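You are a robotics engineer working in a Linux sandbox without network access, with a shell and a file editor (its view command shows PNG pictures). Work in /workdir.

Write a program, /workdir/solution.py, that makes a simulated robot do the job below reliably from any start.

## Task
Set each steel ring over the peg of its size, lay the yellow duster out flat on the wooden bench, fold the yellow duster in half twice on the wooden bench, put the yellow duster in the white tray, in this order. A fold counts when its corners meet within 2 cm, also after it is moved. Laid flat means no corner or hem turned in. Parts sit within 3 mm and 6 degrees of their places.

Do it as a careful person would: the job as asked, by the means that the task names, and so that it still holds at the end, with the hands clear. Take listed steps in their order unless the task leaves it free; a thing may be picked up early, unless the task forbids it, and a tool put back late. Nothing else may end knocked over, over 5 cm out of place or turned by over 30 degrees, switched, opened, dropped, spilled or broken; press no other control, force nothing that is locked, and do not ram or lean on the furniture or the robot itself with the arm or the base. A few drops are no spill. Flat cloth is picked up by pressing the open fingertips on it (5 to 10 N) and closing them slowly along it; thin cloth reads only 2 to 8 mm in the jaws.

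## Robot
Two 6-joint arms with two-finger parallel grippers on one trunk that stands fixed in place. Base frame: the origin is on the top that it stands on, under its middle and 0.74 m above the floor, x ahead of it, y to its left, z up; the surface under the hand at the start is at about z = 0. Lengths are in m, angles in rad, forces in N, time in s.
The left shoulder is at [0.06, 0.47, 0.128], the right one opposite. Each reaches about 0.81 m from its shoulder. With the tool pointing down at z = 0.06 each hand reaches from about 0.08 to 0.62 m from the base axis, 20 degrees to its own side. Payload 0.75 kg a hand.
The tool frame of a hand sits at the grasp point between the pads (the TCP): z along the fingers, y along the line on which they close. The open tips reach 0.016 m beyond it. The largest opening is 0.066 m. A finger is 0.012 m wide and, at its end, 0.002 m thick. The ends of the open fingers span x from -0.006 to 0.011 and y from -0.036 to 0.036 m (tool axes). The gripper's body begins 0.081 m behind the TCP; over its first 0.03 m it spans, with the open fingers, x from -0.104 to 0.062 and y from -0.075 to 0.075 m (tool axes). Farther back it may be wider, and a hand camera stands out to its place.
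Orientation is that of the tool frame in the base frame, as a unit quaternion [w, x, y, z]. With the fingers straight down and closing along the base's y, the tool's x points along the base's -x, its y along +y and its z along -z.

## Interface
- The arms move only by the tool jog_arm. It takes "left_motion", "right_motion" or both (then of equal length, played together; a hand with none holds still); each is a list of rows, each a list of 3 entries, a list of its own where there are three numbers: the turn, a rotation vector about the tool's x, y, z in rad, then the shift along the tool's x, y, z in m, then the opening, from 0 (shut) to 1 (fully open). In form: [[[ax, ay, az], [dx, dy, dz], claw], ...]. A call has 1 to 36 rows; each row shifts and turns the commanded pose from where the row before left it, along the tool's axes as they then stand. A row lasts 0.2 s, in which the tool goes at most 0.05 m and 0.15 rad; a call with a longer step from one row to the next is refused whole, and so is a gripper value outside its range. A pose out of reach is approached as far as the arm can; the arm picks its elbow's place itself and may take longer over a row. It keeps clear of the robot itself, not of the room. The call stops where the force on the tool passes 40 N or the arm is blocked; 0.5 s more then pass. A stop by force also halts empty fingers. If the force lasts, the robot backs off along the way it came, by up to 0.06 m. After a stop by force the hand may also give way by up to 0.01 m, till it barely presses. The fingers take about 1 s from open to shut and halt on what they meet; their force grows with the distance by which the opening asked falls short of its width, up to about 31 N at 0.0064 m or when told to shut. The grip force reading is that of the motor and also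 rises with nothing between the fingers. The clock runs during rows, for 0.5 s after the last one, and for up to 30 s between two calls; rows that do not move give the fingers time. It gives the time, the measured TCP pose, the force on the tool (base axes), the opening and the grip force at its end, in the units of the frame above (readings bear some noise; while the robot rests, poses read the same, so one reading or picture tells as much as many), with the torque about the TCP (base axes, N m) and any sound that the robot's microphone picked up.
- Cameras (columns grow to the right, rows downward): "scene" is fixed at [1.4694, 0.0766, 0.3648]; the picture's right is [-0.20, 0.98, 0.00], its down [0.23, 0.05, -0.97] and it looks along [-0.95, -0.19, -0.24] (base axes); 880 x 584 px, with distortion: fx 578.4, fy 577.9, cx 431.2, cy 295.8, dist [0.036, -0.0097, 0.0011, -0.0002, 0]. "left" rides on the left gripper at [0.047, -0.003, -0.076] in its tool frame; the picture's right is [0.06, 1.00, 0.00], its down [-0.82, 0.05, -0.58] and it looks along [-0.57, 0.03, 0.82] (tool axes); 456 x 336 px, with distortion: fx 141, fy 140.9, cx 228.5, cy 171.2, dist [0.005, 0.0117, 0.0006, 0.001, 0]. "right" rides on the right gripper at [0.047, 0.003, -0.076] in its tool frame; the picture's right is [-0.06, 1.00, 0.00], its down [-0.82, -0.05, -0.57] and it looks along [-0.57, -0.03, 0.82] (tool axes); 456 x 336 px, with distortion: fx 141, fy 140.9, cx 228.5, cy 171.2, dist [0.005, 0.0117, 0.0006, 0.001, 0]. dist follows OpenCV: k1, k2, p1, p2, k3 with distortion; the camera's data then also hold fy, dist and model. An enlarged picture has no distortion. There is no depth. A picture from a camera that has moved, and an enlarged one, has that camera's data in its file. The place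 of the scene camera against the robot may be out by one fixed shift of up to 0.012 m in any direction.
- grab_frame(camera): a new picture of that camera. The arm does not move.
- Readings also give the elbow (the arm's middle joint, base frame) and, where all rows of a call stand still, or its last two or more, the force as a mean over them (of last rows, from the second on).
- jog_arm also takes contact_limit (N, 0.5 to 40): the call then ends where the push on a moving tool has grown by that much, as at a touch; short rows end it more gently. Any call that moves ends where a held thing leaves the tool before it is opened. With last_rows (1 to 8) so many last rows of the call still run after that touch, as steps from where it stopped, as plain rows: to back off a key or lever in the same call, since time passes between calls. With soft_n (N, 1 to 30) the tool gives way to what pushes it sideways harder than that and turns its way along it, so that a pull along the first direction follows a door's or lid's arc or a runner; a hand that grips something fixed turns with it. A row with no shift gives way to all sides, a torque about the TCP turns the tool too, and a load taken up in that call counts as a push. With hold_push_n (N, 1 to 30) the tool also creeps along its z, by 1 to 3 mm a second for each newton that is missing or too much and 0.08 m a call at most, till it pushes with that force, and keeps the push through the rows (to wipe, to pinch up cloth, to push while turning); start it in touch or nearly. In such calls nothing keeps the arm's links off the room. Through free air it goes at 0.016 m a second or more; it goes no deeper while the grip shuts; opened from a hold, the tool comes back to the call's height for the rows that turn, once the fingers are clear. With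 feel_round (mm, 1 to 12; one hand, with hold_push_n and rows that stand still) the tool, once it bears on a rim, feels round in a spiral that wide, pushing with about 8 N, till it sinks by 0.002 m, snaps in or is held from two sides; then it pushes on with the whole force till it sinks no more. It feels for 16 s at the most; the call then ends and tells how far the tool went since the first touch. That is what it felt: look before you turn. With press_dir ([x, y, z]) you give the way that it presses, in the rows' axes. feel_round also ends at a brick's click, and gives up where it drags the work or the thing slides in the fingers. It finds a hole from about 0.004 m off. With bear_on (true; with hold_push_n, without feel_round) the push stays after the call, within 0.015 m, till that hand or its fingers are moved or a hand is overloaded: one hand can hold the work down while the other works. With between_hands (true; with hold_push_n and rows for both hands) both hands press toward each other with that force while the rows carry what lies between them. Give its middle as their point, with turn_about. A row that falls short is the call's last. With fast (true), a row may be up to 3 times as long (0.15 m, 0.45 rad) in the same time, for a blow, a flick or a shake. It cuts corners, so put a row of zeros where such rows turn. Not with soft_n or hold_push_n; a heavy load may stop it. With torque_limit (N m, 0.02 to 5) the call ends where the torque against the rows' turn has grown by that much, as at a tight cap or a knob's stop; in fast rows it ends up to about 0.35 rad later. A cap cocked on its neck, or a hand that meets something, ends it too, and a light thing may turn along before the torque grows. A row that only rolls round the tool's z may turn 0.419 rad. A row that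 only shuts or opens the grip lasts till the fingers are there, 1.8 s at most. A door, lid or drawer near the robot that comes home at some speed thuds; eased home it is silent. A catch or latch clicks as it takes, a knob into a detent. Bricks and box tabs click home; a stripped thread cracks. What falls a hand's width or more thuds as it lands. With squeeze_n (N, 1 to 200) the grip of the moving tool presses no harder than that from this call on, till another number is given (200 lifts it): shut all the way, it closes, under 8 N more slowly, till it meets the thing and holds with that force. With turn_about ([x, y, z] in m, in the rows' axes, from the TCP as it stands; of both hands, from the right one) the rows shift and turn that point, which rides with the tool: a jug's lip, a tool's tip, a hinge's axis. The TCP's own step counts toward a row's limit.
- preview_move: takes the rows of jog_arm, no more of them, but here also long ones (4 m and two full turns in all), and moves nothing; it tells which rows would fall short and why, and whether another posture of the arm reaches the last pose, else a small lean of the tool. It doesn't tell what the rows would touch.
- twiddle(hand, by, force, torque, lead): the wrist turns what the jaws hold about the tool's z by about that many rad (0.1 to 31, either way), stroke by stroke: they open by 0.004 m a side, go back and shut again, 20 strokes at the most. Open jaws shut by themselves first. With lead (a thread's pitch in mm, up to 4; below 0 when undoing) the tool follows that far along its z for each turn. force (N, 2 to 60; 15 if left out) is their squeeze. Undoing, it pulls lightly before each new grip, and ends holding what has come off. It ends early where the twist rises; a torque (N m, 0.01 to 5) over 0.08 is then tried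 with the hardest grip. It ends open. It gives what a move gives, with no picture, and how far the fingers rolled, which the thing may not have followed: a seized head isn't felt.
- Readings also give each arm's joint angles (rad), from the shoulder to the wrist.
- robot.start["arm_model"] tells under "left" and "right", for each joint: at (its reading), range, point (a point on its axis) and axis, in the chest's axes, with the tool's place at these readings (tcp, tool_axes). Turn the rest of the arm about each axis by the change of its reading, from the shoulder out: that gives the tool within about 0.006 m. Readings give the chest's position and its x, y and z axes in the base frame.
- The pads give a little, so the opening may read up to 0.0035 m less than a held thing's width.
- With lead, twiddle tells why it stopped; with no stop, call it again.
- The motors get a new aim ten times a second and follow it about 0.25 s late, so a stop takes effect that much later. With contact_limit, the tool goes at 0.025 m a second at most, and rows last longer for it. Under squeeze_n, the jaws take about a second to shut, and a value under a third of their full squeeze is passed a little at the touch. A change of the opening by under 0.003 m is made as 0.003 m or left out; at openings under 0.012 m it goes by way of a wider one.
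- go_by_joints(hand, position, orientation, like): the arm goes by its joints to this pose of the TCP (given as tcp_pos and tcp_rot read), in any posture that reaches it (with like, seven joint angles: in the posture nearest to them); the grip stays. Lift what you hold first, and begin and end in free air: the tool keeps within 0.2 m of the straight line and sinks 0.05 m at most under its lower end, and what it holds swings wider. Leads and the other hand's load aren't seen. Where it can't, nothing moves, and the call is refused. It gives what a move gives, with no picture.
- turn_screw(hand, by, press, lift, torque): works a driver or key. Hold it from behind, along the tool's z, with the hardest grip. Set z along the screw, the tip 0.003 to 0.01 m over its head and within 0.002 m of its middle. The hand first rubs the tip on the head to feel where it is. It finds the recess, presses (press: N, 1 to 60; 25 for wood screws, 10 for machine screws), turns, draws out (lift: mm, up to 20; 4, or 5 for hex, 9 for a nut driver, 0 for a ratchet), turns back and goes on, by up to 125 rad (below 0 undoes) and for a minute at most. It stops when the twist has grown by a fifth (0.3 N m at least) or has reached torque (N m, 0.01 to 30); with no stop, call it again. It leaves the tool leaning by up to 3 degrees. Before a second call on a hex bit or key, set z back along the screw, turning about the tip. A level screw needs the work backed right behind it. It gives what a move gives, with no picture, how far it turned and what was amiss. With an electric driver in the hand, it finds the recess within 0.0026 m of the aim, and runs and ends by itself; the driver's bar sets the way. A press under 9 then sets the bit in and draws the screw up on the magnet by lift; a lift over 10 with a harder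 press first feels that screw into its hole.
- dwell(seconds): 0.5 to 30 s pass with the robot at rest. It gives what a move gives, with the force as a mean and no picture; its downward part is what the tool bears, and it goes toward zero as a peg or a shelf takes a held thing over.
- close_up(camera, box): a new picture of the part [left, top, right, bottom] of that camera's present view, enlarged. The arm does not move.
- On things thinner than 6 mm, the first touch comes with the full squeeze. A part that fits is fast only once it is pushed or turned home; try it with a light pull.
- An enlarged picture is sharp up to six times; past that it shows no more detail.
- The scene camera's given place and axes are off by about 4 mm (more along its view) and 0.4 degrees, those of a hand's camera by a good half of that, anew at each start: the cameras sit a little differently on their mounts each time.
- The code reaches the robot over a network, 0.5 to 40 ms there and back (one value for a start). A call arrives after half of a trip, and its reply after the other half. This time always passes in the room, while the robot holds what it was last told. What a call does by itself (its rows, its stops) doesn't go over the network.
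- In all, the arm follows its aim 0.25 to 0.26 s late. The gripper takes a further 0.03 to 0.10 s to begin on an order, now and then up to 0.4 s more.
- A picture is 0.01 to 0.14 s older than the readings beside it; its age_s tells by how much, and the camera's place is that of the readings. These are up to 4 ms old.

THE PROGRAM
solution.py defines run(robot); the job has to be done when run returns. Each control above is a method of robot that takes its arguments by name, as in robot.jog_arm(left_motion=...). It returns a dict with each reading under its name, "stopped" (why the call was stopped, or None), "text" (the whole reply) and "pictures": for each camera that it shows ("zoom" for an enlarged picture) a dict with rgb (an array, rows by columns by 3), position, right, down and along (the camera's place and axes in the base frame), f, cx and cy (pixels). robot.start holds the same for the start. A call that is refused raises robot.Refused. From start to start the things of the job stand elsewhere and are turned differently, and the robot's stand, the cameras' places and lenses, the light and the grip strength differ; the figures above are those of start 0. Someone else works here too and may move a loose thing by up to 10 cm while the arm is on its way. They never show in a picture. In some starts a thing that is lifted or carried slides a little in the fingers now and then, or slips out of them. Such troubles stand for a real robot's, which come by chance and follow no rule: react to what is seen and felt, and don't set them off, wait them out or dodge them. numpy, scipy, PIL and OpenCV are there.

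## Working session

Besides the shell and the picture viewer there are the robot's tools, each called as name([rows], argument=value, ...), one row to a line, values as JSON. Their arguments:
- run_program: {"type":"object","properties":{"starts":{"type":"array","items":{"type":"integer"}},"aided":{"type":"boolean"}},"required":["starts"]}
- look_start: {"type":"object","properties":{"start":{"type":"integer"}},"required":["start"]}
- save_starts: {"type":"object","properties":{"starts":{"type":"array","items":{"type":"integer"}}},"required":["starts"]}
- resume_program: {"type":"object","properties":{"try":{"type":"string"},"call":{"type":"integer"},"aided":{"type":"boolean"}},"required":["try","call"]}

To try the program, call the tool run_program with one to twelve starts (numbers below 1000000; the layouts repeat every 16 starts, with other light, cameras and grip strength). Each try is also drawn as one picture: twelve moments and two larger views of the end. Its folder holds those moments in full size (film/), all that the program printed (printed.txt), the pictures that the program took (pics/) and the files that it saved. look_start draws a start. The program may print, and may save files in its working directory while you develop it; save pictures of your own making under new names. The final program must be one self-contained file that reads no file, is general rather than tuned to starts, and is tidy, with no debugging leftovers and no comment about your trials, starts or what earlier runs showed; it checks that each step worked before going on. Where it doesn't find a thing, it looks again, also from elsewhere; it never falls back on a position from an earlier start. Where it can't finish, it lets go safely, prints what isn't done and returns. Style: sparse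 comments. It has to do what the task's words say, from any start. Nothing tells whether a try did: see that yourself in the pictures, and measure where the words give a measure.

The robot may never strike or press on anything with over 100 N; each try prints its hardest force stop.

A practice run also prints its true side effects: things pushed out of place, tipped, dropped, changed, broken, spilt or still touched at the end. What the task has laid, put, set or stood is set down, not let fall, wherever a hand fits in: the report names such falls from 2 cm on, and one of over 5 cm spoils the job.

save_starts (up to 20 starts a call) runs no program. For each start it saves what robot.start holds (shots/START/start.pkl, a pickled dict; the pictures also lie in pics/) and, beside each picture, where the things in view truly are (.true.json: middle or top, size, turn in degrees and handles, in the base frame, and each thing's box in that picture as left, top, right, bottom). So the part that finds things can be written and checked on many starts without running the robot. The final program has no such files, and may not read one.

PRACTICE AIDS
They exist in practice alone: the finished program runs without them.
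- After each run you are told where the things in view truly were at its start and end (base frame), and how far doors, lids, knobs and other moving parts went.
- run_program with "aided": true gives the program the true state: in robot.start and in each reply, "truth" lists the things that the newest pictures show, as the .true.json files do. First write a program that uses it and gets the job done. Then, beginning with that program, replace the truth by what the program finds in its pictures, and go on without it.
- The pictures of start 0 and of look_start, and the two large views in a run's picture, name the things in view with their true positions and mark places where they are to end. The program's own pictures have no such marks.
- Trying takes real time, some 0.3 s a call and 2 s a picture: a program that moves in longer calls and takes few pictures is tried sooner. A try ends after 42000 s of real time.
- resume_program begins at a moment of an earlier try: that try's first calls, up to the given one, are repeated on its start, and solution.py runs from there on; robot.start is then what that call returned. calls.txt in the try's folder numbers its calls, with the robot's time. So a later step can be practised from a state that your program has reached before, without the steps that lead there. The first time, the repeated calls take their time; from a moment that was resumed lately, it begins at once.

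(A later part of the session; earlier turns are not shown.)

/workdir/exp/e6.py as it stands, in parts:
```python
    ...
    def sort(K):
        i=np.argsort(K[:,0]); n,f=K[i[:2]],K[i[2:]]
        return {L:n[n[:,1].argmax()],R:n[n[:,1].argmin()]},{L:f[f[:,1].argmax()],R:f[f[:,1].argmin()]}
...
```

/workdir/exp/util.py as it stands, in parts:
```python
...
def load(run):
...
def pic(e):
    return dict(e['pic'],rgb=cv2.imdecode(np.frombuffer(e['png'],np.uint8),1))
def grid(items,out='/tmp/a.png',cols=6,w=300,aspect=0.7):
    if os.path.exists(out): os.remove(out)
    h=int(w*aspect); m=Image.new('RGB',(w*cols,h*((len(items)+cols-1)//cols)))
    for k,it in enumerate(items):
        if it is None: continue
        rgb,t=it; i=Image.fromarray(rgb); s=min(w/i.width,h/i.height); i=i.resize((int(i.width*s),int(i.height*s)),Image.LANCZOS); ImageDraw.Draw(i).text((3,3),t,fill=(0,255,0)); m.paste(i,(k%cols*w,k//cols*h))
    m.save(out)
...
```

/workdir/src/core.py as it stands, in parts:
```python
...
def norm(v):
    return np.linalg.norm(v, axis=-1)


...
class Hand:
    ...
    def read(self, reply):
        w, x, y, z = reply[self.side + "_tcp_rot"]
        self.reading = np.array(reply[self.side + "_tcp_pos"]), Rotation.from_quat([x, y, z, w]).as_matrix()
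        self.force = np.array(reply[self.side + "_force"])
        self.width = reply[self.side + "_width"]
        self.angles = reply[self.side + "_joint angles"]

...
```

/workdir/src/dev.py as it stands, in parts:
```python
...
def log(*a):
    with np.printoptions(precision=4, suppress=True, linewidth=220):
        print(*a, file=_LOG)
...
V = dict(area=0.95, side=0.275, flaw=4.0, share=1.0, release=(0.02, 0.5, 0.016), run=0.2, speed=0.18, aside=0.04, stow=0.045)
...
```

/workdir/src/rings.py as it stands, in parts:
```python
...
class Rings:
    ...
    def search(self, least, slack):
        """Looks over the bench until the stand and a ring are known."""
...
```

View /tmp/a.png

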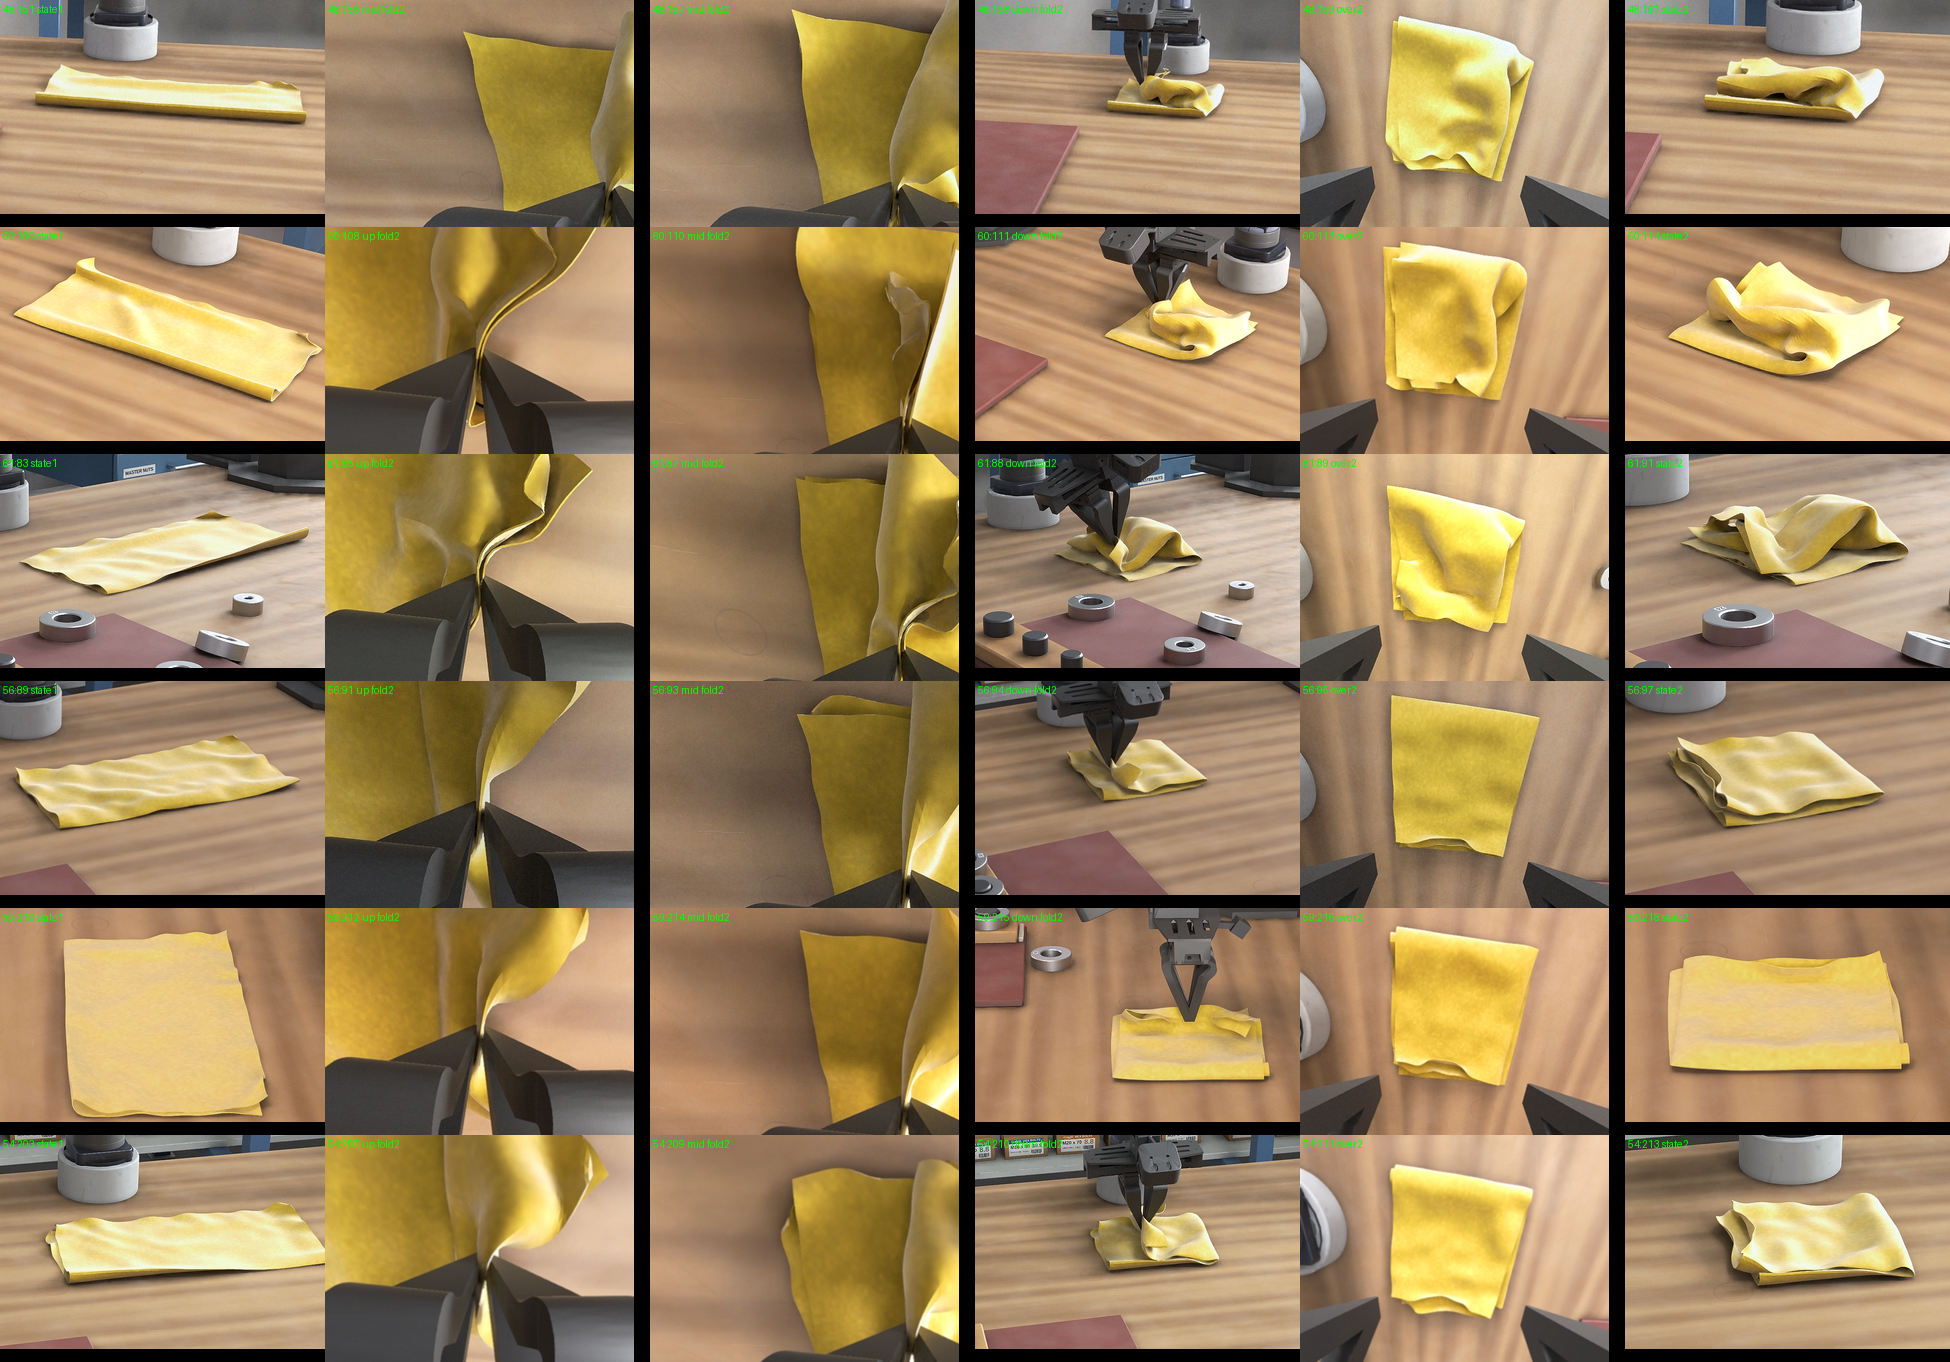

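```bash
cd /workdir; cat > exp/seq.py <<'EOF'
import sys,re,ast,numpy as np
for run in sys.argv[1:]:
    out=[]
    for l in open(run+'/log.txt'):
        if l.startswith('SEATED'): out.append('S%d'%(l.split('}')[0].count(',')+1 if '{' in l else 0))
        if l.startswith('SHEET'): m=re.match(r'SHEET t=(\d+) folds (\d) area (\S+)',l); cur=m
        if l.startswith('DUSTER sheet'):
            c=np.array(ast.literal_eval(re.search(r'own (\[\[.*?\]\])',l).group(1))); D=np.linalg.norm(c[:,None]-c,axis=2)
            f=int(cur.group(2)); x='' if not f else '{%d}'%D.max() if f==2 else '{%d,%d}'%tuple(np.sort(D[np.triu_indices(4,1)])[:2])
            out.append(f"[{cur.group(1)} {l.split()[3][1:]}{x}]")
        if l.startswith('PINCH'): out.append(l.split()[1][:5]+('!' if 'FAIL' in l else ''))
        if l.startswith('TROUBLE') and out: out.append('<'+' '.join(l.split()[1:])[-22:]+'>')
        if l.startswith('DONE'): out.append('DONE\n     ')
    s=' '.join(out); s=re.sub(r'(\w+) \1(?=[ \n])',r'\1',s)
    print(run.split('start')[-1],s)
EOF
python3 exp/seq.py runs/022_start*
```

```text
48 S6 [197 .23] first trail apex [271 .85] first trail apex [344 .99] fold1 [370 .51{12,13}] fold2! fold2 [408 .33{213}] first trail apex [484 .71] pair [516 .87] pair [544 .98] fold1 [570 .49{9,10}] fold2! fold2 [609 .26{16}] stow [641 .26{28}] DONE
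      [644 .26] middl [680 .23] first trail apex [769 .57] first trail apex [847 .97] pair [885 .98] pair [918 .92] first trail
51 S6 [162 .26] first trail apex [240 .5] first <t reach [0.25 0.2 0. ]> [276 .2] first < reach [0.26 0.18 0. ]> [314 .17] middl [342 .17] first < reach [0.21 0.22 0. ]> [377 .19] first trail! trail <no second corner shows> [452 .27] middl [476 .21] first trail! trail apex [572 .89] first < reach [0.21 0.12 0. ]> [608 .23] first trail <no second corner shows> [668 .46] middl [701 .23] first! <er is not where it was> [717 .23] first trail apex [791 .93] fold1 [820 .5{25,31}] fold2! fold2 [856 .24{95}] stow! stow [898 .27{28}] DONE
     
53 S5 <ster is not to be seen> <ster is not to be seen> <ster is not to be seen> <ster is not to be seen> <ster is not to be seen> <ster is not to be seen> [502 .28] first <an arm is held up> [543 .46] first <an arm is held up> [583 .26] middl [616 .22] first <an arm is held up> [651 .28] first <an arm is held up> [693 .25] middl [723 .18] first <an arm is held up> [759 .33] first <an arm is held up> [800 .24] middl [828 .2] first <an arm is held up> [868 .21] first <an arm is held up> [905 .34] middl [935 .22] first! first <an arm is held up> [980 .43] first <an arm is held up> [1019 .4] middl [1047 .24] first <an arm is held up> [1084 .28] first <an arm is held up> [1124 .23] middl [1154 .17] first <an arm is held up>
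54 S5 <ster is not to be seen> <ster is not to be seen> <ster is not to be seen> <ster is not to be seen> <ster is not to be seen> <ster is not to be seen> [507 .23] first <an arm is held up> [549 .45] first <an arm is held up> [587 .42] middl [615 .23] first < reach [0.31 0.13 0. ]> [654 .31] first! first trail apex [742 .96] pair [775 .96] first trail! trail apex [860 .93] fold1 [887 .51{24,25}] fold2 [915 .3{172}] first trail apex [995 .8] pair [1025 .96] pair [1056 .98] fold1 fold1! fold1 [1093 .5{12,18}] fold2! fold2 [1131 .27{25}] stow
56 S5 <ster is not to be seen> [250 .24] first <an arm is held up> [294 .4] middl [323 .16] first <ster is not to be seen> [356 .18] first <no corner trails> [388 .24] middl [422 .22] first trail apex [497 .96] fold1 [527 .5{7,20}] fold2 [551 .26{17}] stow [585 .27{43}] DONE
      [586 .27] middl [623 .22] first trail <no second corner shows> [677 .5] pair [707 .98] pair [737 .97] first trail apex [810 .92] pair [840 .98] fold1 [867 .5{21,37}] fold2 [892 .27{39}] stow! stow [939 .28{39}] stow! stow! stow! <annot be pinched there> [989 .28{39}] stow [1023 .28{56}] DONE
     
57 S5 [302 .27] first trail apex [375 .99] fold1 [407 .5{17,19}] fold2 [435 .32{164}] first trail apex [519 .44] first trail apex [594 .97] fold1 [627 .43{39,51}] fold2 [653 .27{170}] stow! stow! stow! <annot be pinched there> [699 .28{171}] first trail apex [778 .99] fold1 fold1! fold1 [818 .5{12,24}] fold2 [843 .26{74}] stow [877 .27{84}] DONE
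     
58 S0 <ster is not to be seen> <ster is not to be seen> <ster is not to be seen> <ster is not to be seen> <ster is not to be seen> <ster is not to be seen> <ster is not to be seen> <ster is not to be seen> <ster is not to be seen> <ster is not to be seen> <ster is not to be seen> <ster is not to be seen> <ster is not to be seen> <ster is not to be seen> <ster is not to be seen> <ster is not to be seen> <ster is not to be seen> <ster is not to be seen> <ster is not to be seen> <ster is not to be seen> <ster is not to be seen> <ster is not to be seen> <ster is not to be seen> <ster is not to be seen> <ster is not to be seen> <ster is not to be seen> <ster is not to be seen> <ster is not to be seen> <ster is not to be seen> <ster is not to be seen> DONE
      <ster is not to be seen> <ster is not to be seen> <ster is not to be seen> <ster is not to be seen> <ster is not to be seen> <ster is not to be seen> <ster is not to be seen> <ster is not to be seen> <ster is not to be seen> <ster is not to be seen> <ster is not to be seen> <ster is not to be seen> <ster is not to be seen> <ster is not to be seen> <ster is not to be seen> <ster is not to be seen> <ster is not to be seen> <ster is not to be seen> <ster is not to be seen> <ster is not to be seen> <ster is not to be seen> <ster is not to be seen> <ster is not to be seen> <ster is not to be seen> <ster is not to be seen> <ster is not to be seen> <ster is not to be seen> <ster is not to be seen> <ster is not to be seen> <ster is not to be seen> DONE
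      <ster is not to be seen> <ster is not to be seen> <ster is not to be seen> <ster is not to be seen> <ster is not to be seen> <ster is not to be seen> <ster is not to be seen> <ster is not to be seen> <ster is not to be seen> <ster is not to be seen> <ster is not to be seen> <ster is not to be seen> <ster is not to be seen> <ster is not to be seen> <ster is not to be seen> <ster is not to be seen> <ster is not to be seen> <ster is not to be seen> <ster is not to be seen> <ster is not to be seen> <ster is not to be seen> <ster is not to be seen> <ster is not to be seen> <ster is not to be seen> <ster is not to be seen> <ster is not to be seen> <ster is not to be seen> <ster is not to be seen> <ster is not to be seen> <ster is not to be seen> DONE
      <ster is not to be seen> <ster is not to be seen> <ster is not to be seen> <ster is not to be seen> <ster is not to be seen> <ster is not to be seen> <ster is not to be seen> <ster is not to be seen> <ster is not to be seen> <ster is not to be seen> <ster is not to be seen> <ster is not to be seen> <ster is not to be seen> <ster is not to be seen> <ster is not to be seen> <ster is not to be seen> <ster is not to be seen> <ster is not to be seen> <ster is not to be seen> <ster is not to be seen> <ster is not to be seen> <ster is not to be seen> <ster is not to be seen> <ster is not to be seen> <ster is not to be seen> <ster is not to be seen> <ster is not to be seen> <ster is not to be seen> <ster is not to be seen> <ster is not to be seen> DONE
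     
59 S4 <ster is not to be seen> <ster is not to be seen> <ster is not to be seen> <ster is not to be seen> [345 .26] first <an arm is held up> [385 .33] middl [418 .19] first <an arm is held up> [455 .34] first trail apex [539 .9] pair [574 .92] <each [ 0.44 -0.05 0. ]> [584 .92] <each [ 0.44 -0.05 0. ]> [594 .92] middl [626 .23] first trail <no second corner shows> [688 .32] first trail apex [767 .92] pair [797 .96] fold1 [825 .49{15,22}] fold2 [854 .31{222}] first trail apex [931 .98] fold1 [958 .5{11,15}] fold2 [985 .27{33}] stow [1021 .3{88}] DONE
     
60 S6 [269 .28] first <ot reach [0.3 0.1 0. ]> [308 .28] first trail apex [384 .96] pair [414 .98] fold1 [442 .49{22,23}] fold2 [468 .27{33}] stow [504 .28{49}] DONE
      [505 .28] middl [545 .2] first <ster is not to be seen> [574 .19] first <ster is not to be seen> [606 .21] middl [636 .2] first trail <no second corner shows> [691 .32] first trail apex [771 .94] first trail <no second corner shows> [832 .58] first trail <no second corner shows> [890 .39] middl [927 .2] first trail
61 S0 <ster is not to be seen> <ster is not to be seen> <ster is not to be seen> <ster is not to be seen> <ster is not to be seen> [394 .28] middl [424 .17] first <an arm is held up> [462 .31] first trail apex [536 .98] fold1 [566 .5{5,19}] fold2 [593 .25{46}] stow [626 .25{45}] DONE
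      [628 .25] middl [664 .24] first trail <no second corner shows> [725 .39] first trail apex [807 .9] first trail apex [884 .95] pair pair! pair! pair [937 .96] first trail! trail apex [1028 .64] first
62 S6 [152 .26] first trail apex [226 .67] pair [252 .98] fold1 [276 .47{11,19}] fold2 [302 .33{160}] first trail apex [378 .93] fold1 [403 .49{16,25}] fold2! fold2 [441 .26{57}] stow [472 .28{58}] DONE
      [474 .28] middl [506 .24] first <ot reach [0.3 0.2 0. ]> [546 .16] first trail apex [622 .98] pair [653 .98] pair [685 .99] pair [721 .9] pair [752 .89] pair [782 .93] middl [812 .2] first < reach [0.28 0.15 0. ]> [846 .25] first < reach [0.21 0.17 0. ]> [883 .24] middl [910 .18] first
63 S5 <ster is not to be seen> <ster is not to be seen> <ster is not to be seen> <ster is not to be seen> <ster is not to be seen> <ster is not to be seen> <ster is not to be seen> <ster is not to be seen> <ster is not to be seen> <ster is not to be seen> <ster is not to be seen> <ster is not to be seen> <ster is not to be seen> <ster is not to be seen> <ster is not to be seen> <ster is not to be seen> <ster is not to be seen> <ster is not to be seen> <ster is not to be seen> <ster is not to be seen> <ster is not to be seen> <ster is not to be seen> <ster is not to be seen> <ster is not to be seen> <ster is not to be seen> <ster is not to be seen> <ster is not to be seen> <ster is not to be seen> <ster is not to be seen> <ster is not to be seen> DONE
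      <ster is not to be seen> <ster is not to be seen> <ster is not to be seen> <ster is not to be seen> <ster is not to be seen> <ster is not to be seen> <ster is not to be seen> <ster is not to be seen> <ster is not to be seen> <ster is not to be seen> <ster is not to be seen> <ster is not to be seen> <ster is not to be seen> <ster is not to be seen> <ster is not to be seen> <ster is not to be seen> <ster is not to be seen> <ster is not to be seen> <ster is not to be seen> <ster is not to be seen> <ster is not to be seen> <ster is not to be seen> <ster is not to be seen> <ster is not to be seen> <ster is not to be seen> <ster is not to be seen> <ster is not to be seen> <ster is not to be seen> <ster is not to be seen> <ster is not to be seen> DONE
      <ster is not to be seen> <ster is not to be seen> <ster is not to be seen> <ster is not to be seen> <ster is not to be seen> <ster is not to be seen> <ster is not to be seen> <ster is not to be seen> <ster is not to be seen> <ster is not to be seen> <ster is not to be seen> <ster is not to be seen> <ster is not to be seen> <ster is not to be seen> <ster is not to be seen> <ster is not to be seen> <ster is not to be seen> <ster is not to be seen> <ster is not to be seen> <ster is not to be seen> <ster is not to be seen> <ster is not to be seen> <ster is not to be seen> <ster is not to be seen> <ster is not to be seen> <ster is not to be seen> <ster is not to be seen> <ster is not to be seen> <ster is not to be seen> <ster is not to be seen> DONE
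      <ster is not to be seen> <ster is not to be seen> <ster is not to be seen> <ster is not to be seen> <ster is not to be seen> <ster is not to be seen> <ster is not to be seen> <ster is not to be seen> <ster is not to be seen> <ster is not to be seen> <ster is not to be seen> <ster is not to be seen> <ster is not to be seen> <ster is not to be seen> <ster is not to be seen> <ster is not to be seen> <ster is not to be seen> <ster is not to be seen> <ster is not to be seen> <ster is not to be seen> <ster is not to be seen> <ster is not to be seen> <ster is not to be seen> <ster is not to be seen> <ster is not to be seen> <ster is not to be seen> <ster is not to be seen> <ster is not to be seen> <ster is not to be seen> <ster is not to be seen> DONE
     
```

```bash
cd /workdir; for s in 48 51 54 56 57 59 60 61 62; do grep -A1 "^SHEET" runs/022_start$s/log.txt | python3 -c "
import sys,re,ast
L=[l for l in sys.stdin.read().split('\n') if l.startswith(('SHEET','DUSTER'))]
for a,b in zip(L[::2],L[1::2]):
    if float(b.split()[3])>=0.89: print('$s',a[6:a.index('all')].replace('folds 0 ',''),'|',b.split()[3],b.split()[5],[c[2] for c in ast.literal_eval(re.search(r'own (\[\[.*?\]\])',b).group(1))],b[b.index('sides'):])
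"; done; python3 - <<'EOF'
import sys; sys.path.insert(0,'/workdir/exp')
from util import *
import glob
items=[]
for r in sorted(glob.glob('runs/022_start*')):
    L=load(r.split('/')[-1]); s=r.split('start')[-1]
    for i,e in enumerate(L):
        T=[t for t in e['truth'] or [] if 'duster' in t['name'] and 'lies_open' in t]
        if e['tag']=='over0' and T and T[0]['lies_open']>=.89 and L[i+1:] and L[i+1]['tag']!='over0':
            im=pic(e)['rgb']; items.append((im[50:260,110:345],f"{s}:{e['n']} t{e['t']:.0f} {T[0]['lies_open']}"))
grid(items,cols=9,w=220,aspect=.9)
EOF
```

```text
48 t=344 area 1.003 True box [296. 295.] sides [279. 273. 286. 286.] flaws [1.8, 3.5, 1.7, 3.2]  | 0.99 0.016 [16, 6, 6, 10] sides [282 286 277 267] diag [402 384]
48 t=544 area 1.003 True box [295. 293.] sides [287. 283. 287. 287.] flaws [2.2, 1.3, 2.7, 2.4]  | 0.98 0.012 [12, 11, 9, 11] sides [281 282 284 283] diag [402 397]
48 t=847 area 0.984 True box [297. 292.] sides [283. 284. 293. 287.] flaws [2.4, 1.8, 1.8, 9.0]  | 0.97 0.014 [2, 14, 1, 1] sides [274 271 289 290] diag [412 382]
48 t=885 area 1.002 True box [295. 296.] sides [286. 281. 270. 285.] flaws [3.0, 1.0, 7.5, 3.3]  | 0.98 0.01 [9, 5, 6, 10] sides [279 282 282 275] diag [410 380]
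48 t=918 area 0.936 True box [291. 293.] sides [285. 290. 280. 277.] flaws [8.0, 9.0, 2.1, 3.7]  | 0.92 0.022 [3, 4, 11, 11] sides [282 260 267 284] diag [403 369]
51 t=572 area 0.938 True box [295. 293.] sides [283. 287. 297. 248.] flaws [3.7, 9.0, 2.1, 3.9]  | 0.89 0.022 [1, 9, 1, 1] sides [241 281 228 217] diag [368 310]
51 t=791 area 0.979 True box [295. 296.] sides [284. 267. 284. 276.] flaws [3.1, 2.1, 4.5, 1.8]  | 0.93 0.016 [12, 12, 1, 1] sides [276 280 271 255] diag [395 370]
54 t=742 area 0.986 True box [298. 295.] sides [296. 295. 277. 289.] flaws [1.6, 9.0, 1.9, 1.6]  | 0.96 0.014 [4, 1, 2, 1] sides [277 287 291 285] diag [414 392]
54 t=775 area 0.997 True box [299. 299.] sides [299. 298. 283. 287.] flaws [1.7, 9.0, 1.6, 3.8]  | 0.96 0.016 [4, 1, 16, 1] sides [278 288 280 276] diag [412 380]
54 t=860 area 0.955 True box [288. 295.] sides [258. 290. 272. 276.] flaws [4.2, 3.6, 2.4, 3.9]  | 0.93 0.016 [1, 1, 12, 4] sides [280 273 282 251] diag [391 378]
54 t=1025 area 1.003 True box [295. 296.] sides [289. 283. 269. 283.] flaws [1.1, 3.0, 2.4, 6.6]  | 0.96 0.019 [7, 11, 3, 7] sides [282 277 283 274] diag [405 385]
54 t=1056 area 1.019 True box [296. 298.] sides [285. 283. 285. 282.] flaws [3.8, 2.7, 4.9, 1.5]  | 0.98 0.01 [1, 10, 1, 7] sides [281 280 287 283] diag [409 390]
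56 t=497 area 0.995 True box [300. 289.] sides [286. 284. 285. 279.] flaws [2.4, 1.6, 1.7, 1.6]  | 0.96 0.011 [11, 11, 1, 1] sides [280 277 290 277] diag [394 402]
56 t=707 area 0.999 True box [295. 296.] sides [292. 286. 287. 276.] flaws [4.2, 1.0, 2.4, 1.4]  | 0.98 0.011 [1, 1, 5, 11] sides [285 286 275 279] diag [417 378]
56 t=737 area 1.010 True box [295. 296.] sides [294. 274. 290. 275.] flaws [2.1, 3.8, 1.3, 4.6]  | 0.97 0.014 [11, 10, 1, 1] sides [275 280 278 272] diag [408 372]
56 t=810 area 0.949 True box [294. 293.] sides [287. 278. 278. 270.] flaws [8.0, 3.5, 1.4, 3.7]  | 0.92 0.029 [13, 9, 1, 1] sides [254 283 285 279] diag [408 369]
56 t=840 area 1.003 True box [296. 296.] sides [289. 291. 272. 273.] flaws [4.1, 1.3, 3.8, 1.1]  | 0.98 0.012 [1, 1, 1, 12] sides [275 274 273 278] diag [416 360]
57 t=375 area 1.026 True box [299. 296.] sides [297. 291. 292. 283.] flaws [2.7, 1.1, 1.4, 1.0]  | 0.99 0.01 [1, 1, 1, 7] sides [292 289 287 288] diag [409 409]
57 t=594 area 1.014 True box [299. 295.] sides [261. 293. 279. 288.] flaws [2.8, 3.9, 1.5, 3.7]  | 0.97 0.018 [18, 1, 9, 11] sides [263 276 280 280] diag [405 370]
57 t=778 area 1.022 True box [298. 296.] sides [278. 281. 292. 290.] flaws [2.5, 1.6, 4.1, 1.5]  | 0.99 0.02 [1, 20, 1, 1] sides [281 284 276 281] diag [412 381]
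59 t=539 area 0.927 True box [293. 288.] sides [275. 263. 291. 268.] flaws [5.3, 3.5, 1.3, 1.1]  | 0.9 0.021 [6, 1, 12, 1] sides [293 265 246 263] diag [393 359]
59 t=574 area 0.940 True box [290. 291.] sides [284. 255. 274. 281.] flaws [2.5, 2.2, 4.9, 9.9]  | 0.92 0.018 [11, 1, 1, 1] sides [278 289 270 257] diag [403 370]
59 t=584 area 0.940 True box [290. 292.] sides [285. 278. 287. 281.] flaws [2.4, 2.1, 9.0, 10.2]  | 0.92 0.018 [11, 1, 1, 1] sides [278 289 270 257] diag [403 370]
59 t=594 area 0.941 True box [290. 291.] sides [285. 255. 274. 280.] flaws [2.3, 2.4, 5.1, 9.8]  | 0.92 0.018 [11, 1, 1, 1] sides [278 289 270 257] diag [403 370]
59 t=767 area 0.947 True box [282. 295.] sides [275. 283. 278. 282.] flaws [9.0, 2.6, 2.1, 4.7]  | 0.92 0.027 [1, 9, 14, 19] sides [281 281 248 250] diag [387 360]
59 t=797 area 0.989 True box [292. 297.] sides [284. 265. 284. 286.] flaws [3.2, 5.2, 2.9, 4.5]  | 0.96 0.011 [9, 7, 9, 1] sides [285 281 269 277] diag [405 381]
59 t=931 area 1.014 True box [296. 298.] sides [283. 284. 281. 287.] flaws [2.9, 2.2, 5.0, 2.2]  | 0.98 0.013 [3, 7, 7, 5] sides [288 282 286 288] diag [407 402]
60 t=384 area 0.984 True box [294. 295.] sides [281. 273. 266. 289.] flaws [2.3, 2.9, 1.5, 5.1]  | 0.96 0.015 [10, 2, 7, 9] sides [276 283 270 278] diag [402 381]
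60 t=414 area 1.008 True box [296. 294.] sides [285. 277. 281. 294.] flaws [3.1, 2.6, 4.1, 2.2]  | 0.98 0.011 [1, 5, 1, 8] sides [286 284 277 279] diag [407 389]
60 t=771 area 0.968 True box [299. 295.] sides [297. 289. 296. 295.] flaws [5.8, 9.0, 2.4, 9.0]  | 0.94 0.022 [18, 7, 22, 18] sides [278 273 252 260] diag [399 351]
61 t=536 area 1.004 True box [301. 291.] sides [288. 280. 282. 283.] flaws [1.8, 1.6, 2.8, 2.6]  | 0.98 0.016 [1, 1, 1, 9] sides [286 293 283 279] diag [405 401]
61 t=807 area 0.927 True box [292. 287.] sides [280. 280. 275. 273.] flaws [5.4, 9.0, 3.3, 3.6]  | 0.9 0.018 [10, 10, 10, 1] sides [279 269 249 255] diag [400 340]
61 t=884 area 0.973 True box [294. 294.] sides [285. 276. 284. 291.] flaws [9.0, 2.1, 3.1, 2.6]  | 0.95 0.02 [1, 1, 1, 20] sides [279 284 261 264] diag [406 361]
61 t=937 area 0.991 True box [294. 295.] sides [291. 289. 273. 283.] flaws [3.6, 9.0, 2.4, 4.0]  | 0.96 0.018 [12, 10, 12, 1] sides [279 278 257 258] diag [403 353]
62 t=252 area 1.004 True box [296. 293.] sides [289. 287. 286. 277.] flaws [2.2, 1.4, 1.5, 3.2]  | 0.98 0.012 [2, 1, 12, 1] sides [292 285 281 289] diag [407 404]
62 t=378 area 0.950 True box [293. 290.] sides [270. 290. 277. 257.] flaws [4.6, 1.2, 1.5, 5.0]  | 0.93 0.029 [11, 11, 1, 1] sides [248 274 291 284] diag [400 375]
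62 t=622 area 1.002 True box [293. 295.] sides [291. 266. 290. 286.] flaws [1.7, 1.4, 6.3, 2.0]  | 0.98 0.012 [7, 10, 5, 4] sides [275 265 288 290] diag [405 385]
62 t=653 area 1.015 True box [297. 296.] sides [288. 268. 291. 282.] flaws [2.8, 1.4, 6.5, 2.4]  | 0.98 0.012 [1, 10, 5, 5] sides [273 267 286 289] diag [405 382]
62 t=685 area 1.007 True box [295. 294.] sides [282. 268. 288. 286.] flaws [2.7, 1.3, 6.3, 3.6]  | 0.99 0.012 [8, 10, 5, 1] sides [275 268 287 293] diag [410 383]
62 t=721 area 0.929 True box [289. 292.] sides [273. 291. 284. 273.] flaws [4.0, 9.0, 1.7, 3.5]  | 0.9 0.028 [5, 10, 14, 1] sides [278 234 277 289] diag [404 354]
62 t=752 area 0.908 True box [292. 292.] sides [284. 266. 251. 278.] flaws [2.8, 2.0, 6.2, 6.7]  | 0.89 0.023 [8, 10, 1, 1] sides [214 271 289 283] diag [377 367]
62 t=782 area 0.945 True box [291. 293.] sides [241. 295. 288. 285.] flaws [8.9, 3.2, 1.3, 3.0]  | 0.93 0.018 [1, 10, 3, 1] sides [279 235 284 291] diag [402 366]
```

View /tmp/a.png

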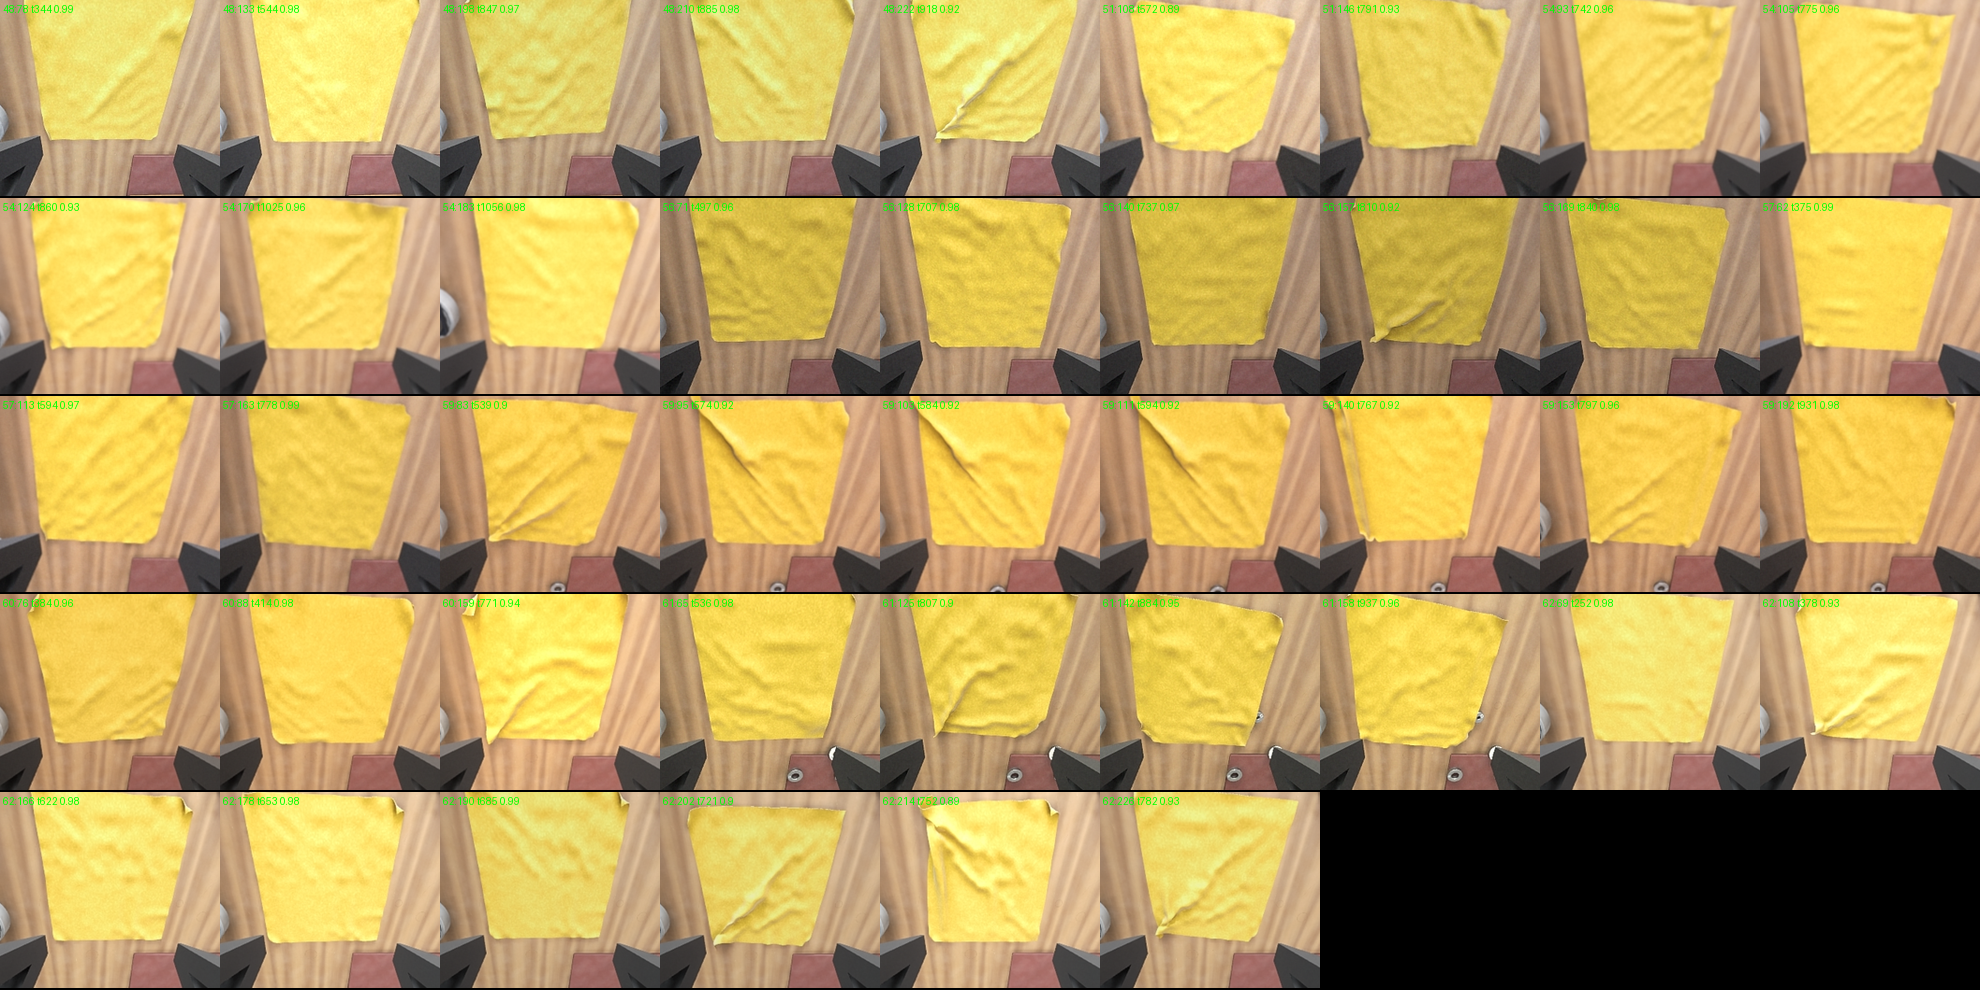

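```bash
cd /workdir; cat > exp/lays.py <<'EOF'
import sys,re,ast,numpy as np
np.set_printoptions(precision=0,suppress=True,linewidth=220)
def own(l): return np.array(ast.literal_eval(re.search(r'own (\[\[.*?\]\])',l).group(1)))
for run in sys.argv[1:]:
    L=open(run+'/log.txt').read().split('\n'); V=None
    for i,l in enumerate(L):
        if l.startswith('V '): V=ast.literal_eval(l[2:])
        if l.startswith(('DUSTER hang apex','DUSTER hang pair')):
            mv=[m for m in L[i-3:i] if '] L [' in m][-1]
            P=[ast.literal_eval(x) for x in re.findall(r'[LR] (\[.*?\])',mv)]; w=re.findall(r' w (\S+)',mv)
            h=own(l); top=np.argsort(-h[:,2])[:2]; top=top[np.argsort(-h[top,1])]
            nxt=next((m for m in L[i:] if m.startswith('DUSTER sheet')),None); dn=next((m for m in L[i:] if m.startswith('DUSTER down')),None)
            if not nxt or not dn: continue
            a=own(nxt); d=own(dn)
            tips=[p[1]+s*0.016*np.sin(p[4]) for p,s in zip(P,(-1,1))]
            print(run.split('start')[-1],l.split()[2],V['release'],'hands',round((tips[0]-tips[1])*1000),'w',w,'adj',abs(top[0]-top[1])%2,'down z',d[top,2],'open',nxt.split()[3],'near',round(np.linalg.norm(a[top[0]]-a[top[1]])),'z',a[top,2],'far z',np.delete(a,top,0)[:,2],'far',round(np.linalg.norm(np.diff(np.delete(a,top,0),axis=0))))
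EOF
python3 exp/lays.py runs/022_start* | sort -k7,7n -t' ' | awk '{print}' | cut -c1-170
```

```text
59 apex (0.02, 0, 0.008) hands 194 w ['2.2', '1.6'] adj 1 down z [ 3 19] open 0.92 near 250 z [ 1 19] far z [ 9 14] far 281
57 apex (0.02, 0.5, 0.016) hands 197 w ['1.8', '1.4'] adj 0 down z [54 31] open 0.44 near 37 z [7 9] far z [17  4] far 379
54 apex (0.02, 0, 0.008) hands 205 w ['1.8', '1.9'] adj 1 down z [20 28] open 0.8 near 270 z [18 25] far z [2 1] far 288
61 apex (0.028, 0, 0.016) hands 209 w ['1.6', '1.3'] adj 1 down z [32 56] open 0.64 near 261 z [11  1] far z [1 1] far 212
48 apex (0.012, 0, 0.012) hands 218 w ['1.4', '1.7'] adj 1 down z [28 12] open 0.85 near 255 z [ 1 12] far z [1 5] far 285
62 apex (0.028, 0, 0.016) hands 218 w ['1.8', '1.5'] adj 1 down z [29 28] open 0.93 near 248 z [11 11] far z [1 1] far 291
48 apex (0.02, 0.5, 0.016) hands 219 w ['1.7', '1.7'] adj 1 down z [24 42] open 0.97 near 271 z [14  1] far z [2 1] far 290
56 apex (0.02, 0.5, 0.016) hands 220 w ['1.6', '1.9'] adj 1 down z [28 36] open 0.92 near 254 z [ 9 13] far z [1 1] far 285
48 apex (0.012, 0, 0.012) hands 221 w ['1.2', '2.0'] adj 1 down z [13 19] open 0.71 near 248 z [ 1 14] far z [14  3] far 121
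51 apex (0.02, 0.5, 0.016) hands 225 w ['1.6', '1.6'] adj 0 down z [41 39] open 0.5 near 39 z [1 1] far z [10  1] far 401
56 apex (0.012, 0, 0.012) hands 226 w ['1.6', '1.6'] adj 1 down z [29 11] open 0.96 near 277 z [ 1 11] far z [11  1] far 277
61 pair (0.028, 0, 0.016) hands 231 w ['1.9', '1.5'] adj 1 down z [33 15] open 0.96 near 278 z [10 12] far z [12  1] far 258
51 apex (0.02, 0.5, 0.016) hands 235 w ['1.6', '1.3'] adj 1 down z [22 18] open 0.89 near 241 z [9 1] far z [1 1] far 228
51 apex (0.02, 0.5, 0.016) hands 235 w ['2.0', '1.8'] adj 1 down z [39 26] open 0.93 near 280 z [ 1 12] far z [12  1] far 255
59 apex (0.02, 0, 0.008) hands 235 w ['1.5', '1.6'] adj 1 down z [37 18] open 0.9 near 265 z [ 1 12] far z [6 1] far 263
54 apex (0.02, 0, 0.008) hands 236 w ['1.8', '1.8'] adj 1 down z [31 44] open 0.93 near 282 z [ 4 12] far z [1 1] far 280
62 apex (0.028, 0, 0.016) hands 236 w ['2.2', '1.8'] adj 1 down z [ 3 42] open 0.67 near 269 z [2 1] far z [ 1 11] far 289
61 apex (0.028, 0, 0.016) hands 241 w ['1.6', '1.9'] adj 1 down z [50 27] open 0.95 near 264 z [ 1 20] far z [1 1] far 284
48 apex (0.012, 0, 0.012) hands 243 w ['1.7', '1.7'] adj 1 down z [40 12] open 0.99 near 282 z [ 6 16] far z [ 6 10] far 277
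61 apex (0.028, 0, 0.016) hands 244 w ['1.6', '1.2'] adj 1 down z [35 40] open 0.9 near 269 z [10 10] far z [10  1] far 255
57 apex (0.02, 0.5, 0.016) hands 247 w ['1.8', '1.8'] adj 1 down z [41 28] open 0.99 near 287 z [1 7] far z [1 1] far 292
48 apex (0.02, 0.5, 0.016) hands 248 w ['2.0', '2.0'] adj 0 down z [39 36] open 0.57 near 321 z [33  7] far z [ 8 34] far 186
48 pair (0.012, 0, 0.012) hands 248 w ['1.7', '1.7'] adj 1 down z [20 17] open 0.87 near 279 z [9 1] far z [1 1] far 283
48 pair (0.012, 0, 0.012) hands 248 w ['1.7', '2.0'] adj 1 down z [13 15] open 0.98 near 283 z [12 11] far z [11  9] far 282
48 pair (0.02, 0.5, 0.016) hands 248 w ['1.7', '1.7'] adj 1 down z [23 27] open 0.98 near 275 z [ 9 10] far z [5 6] far 282
48 pair (0.02, 0.5, 0.016) hands 248 w ['2.3', '1.7'] adj 1 down z [36 41] open 0.92 near 267 z [11 11] far z [3 4] far 282
54 apex (0.02, 0, 0.008) hands 248 w ['1.4', '1.6'] adj 1 down z [38 28] open 0.96 near 291 z [1 2] far z [4 1] far 277
54 pair (0.02, 0, 0.008) hands 248 w ['1.4', '1.4'] adj 1 down z [20 40] open 0.96 near 280 z [ 1 16] far z [4 1] far 278
54 pair (0.02, 0, 0.008) hands 248 w ['1.6', '1.4'] adj 1 down z [36 35] open 0.98 near 281 z [ 1 10] far z [1 7] far 287
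54 pair (0.02, 0, 0.008) hands 248 w ['1.9', '1.4'] adj 1 down z [24 18] open 0.96 near 283 z [7 3] far z [ 7 11] far 282
56 pair (0.02, 0.5, 0.016) hands 248 w ['1.6', '1.9'] adj 1 down z [34 20] open 0.98 near 273 z [ 1 12] far z [1 1] far 275
56 pair (0.02, 0.5, 0.016) hands 248 w ['1.6', '1.9'] adj 1 down z [36 19] open 0.98 near 275 z [ 5 11] far z [1 1] far 285
56 pair (0.02, 0.5, 0.016) hands 248 w ['2.2', '1.9'] adj 1 down z [26 18] open 0.97 near 275 z [10 11] far z [1 1] far 278
57 apex (0.02, 0.5, 0.016) hands 248 w ['1.8', '0.7'] adj 1 down z [43 31] open 0.99 near 284 z [ 1 20] far z [1 1] far 281
57 apex (0.02, 0.5, 0.016) hands 248 w ['1.8', '1.4'] adj 1 down z [31 17] open 0.97 near 280 z [11 18] far z [1 9] far 276
59 apex (0.02, 0, 0.008) hands 248 w ['1.6', '1.4'] adj 1 down z [40 45] open 0.98 near 286 z [7 5] far z [3 7] far 288
59 pair (0.02, 0, 0.008) hands 248 w ['1.8', '1.5'] adj 1 down z [32 19] open 0.92 near 278 z [11  1] far z [1 1] far 270
59 pair (0.02, 0, 0.008) hands 248 w ['1.9', '1.5'] adj 1 down z [27 37] open 0.96 near 281 z [7 9] far z [9 1] far 277
60 apex (0.012, 0, 0.012) hands 248 w ['2.0', '1.4'] adj 1 down z [18 22] open 0.96 near 270 z [9 7] far z [10  2] far 276
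60 apex (0.02, 0.5, 0.016) hands 248 w ['2.2', '1.4'] adj 1 down z [30 32] open 0.94 near 252 z [18 22] far z [18  7] far 278
60 pair (0.012, 0, 0.012) hands 248 w ['1.7', '2.2'] adj 1 down z [23 17] open 0.98 near 286 z [1 5] far z [1 8] far 277
61 apex (0.02, 0.5, 0.016) hands 248 w ['1.3', '1.5'] adj 1 down z [33 33] open 0.98 near 286 z [1 1] far z [1 9] far 283
62 apex (0.02, 0, 0.008) hands 248 w ['1.5', '1.5'] adj 1 down z [40 39] open 0.98 near 290 z [7 4] far z [10  5] far 265
62 pair (0.02, 0, 0.008) hands 248 w ['1.3', '1.8'] adj 1 down z [36 27] open 0.89 near 283 z [8 1] far z [10  1] far 271
62 pair (0.02, 0, 0.008) hands 248 w ['1.5', '1.5'] adj 1 down z [22 23] open 0.98 near 289 z [1 5] far z [10  5] far 267
62 pair (0.02, 0, 0.008) hands 248 w ['1.5', '1.8'] adj 1 down z [42 26] open 0.99 near 293 z [8 1] far z [10  5] far 268
62 pair (0.02, 0, 0.008) hands 248 w ['1.8', '1.5'] adj 1 down z [27 40] open 0.9 near 277 z [ 1 14] far z [ 5 10] far 278
62 pair (0.02, 0, 0.008) hands 248 w ['1.8', '1.5'] adj 1 down z [30 34] open 0.93 near 284 z [1 3] far z [ 1 10] far 279
62 pair (0.028, 0, 0.016) hands 248 w ['1.3', '1.8'] adj 1 down z [30 50] open 0.98 near 281 z [12  1] far z [2 1] far 292
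```

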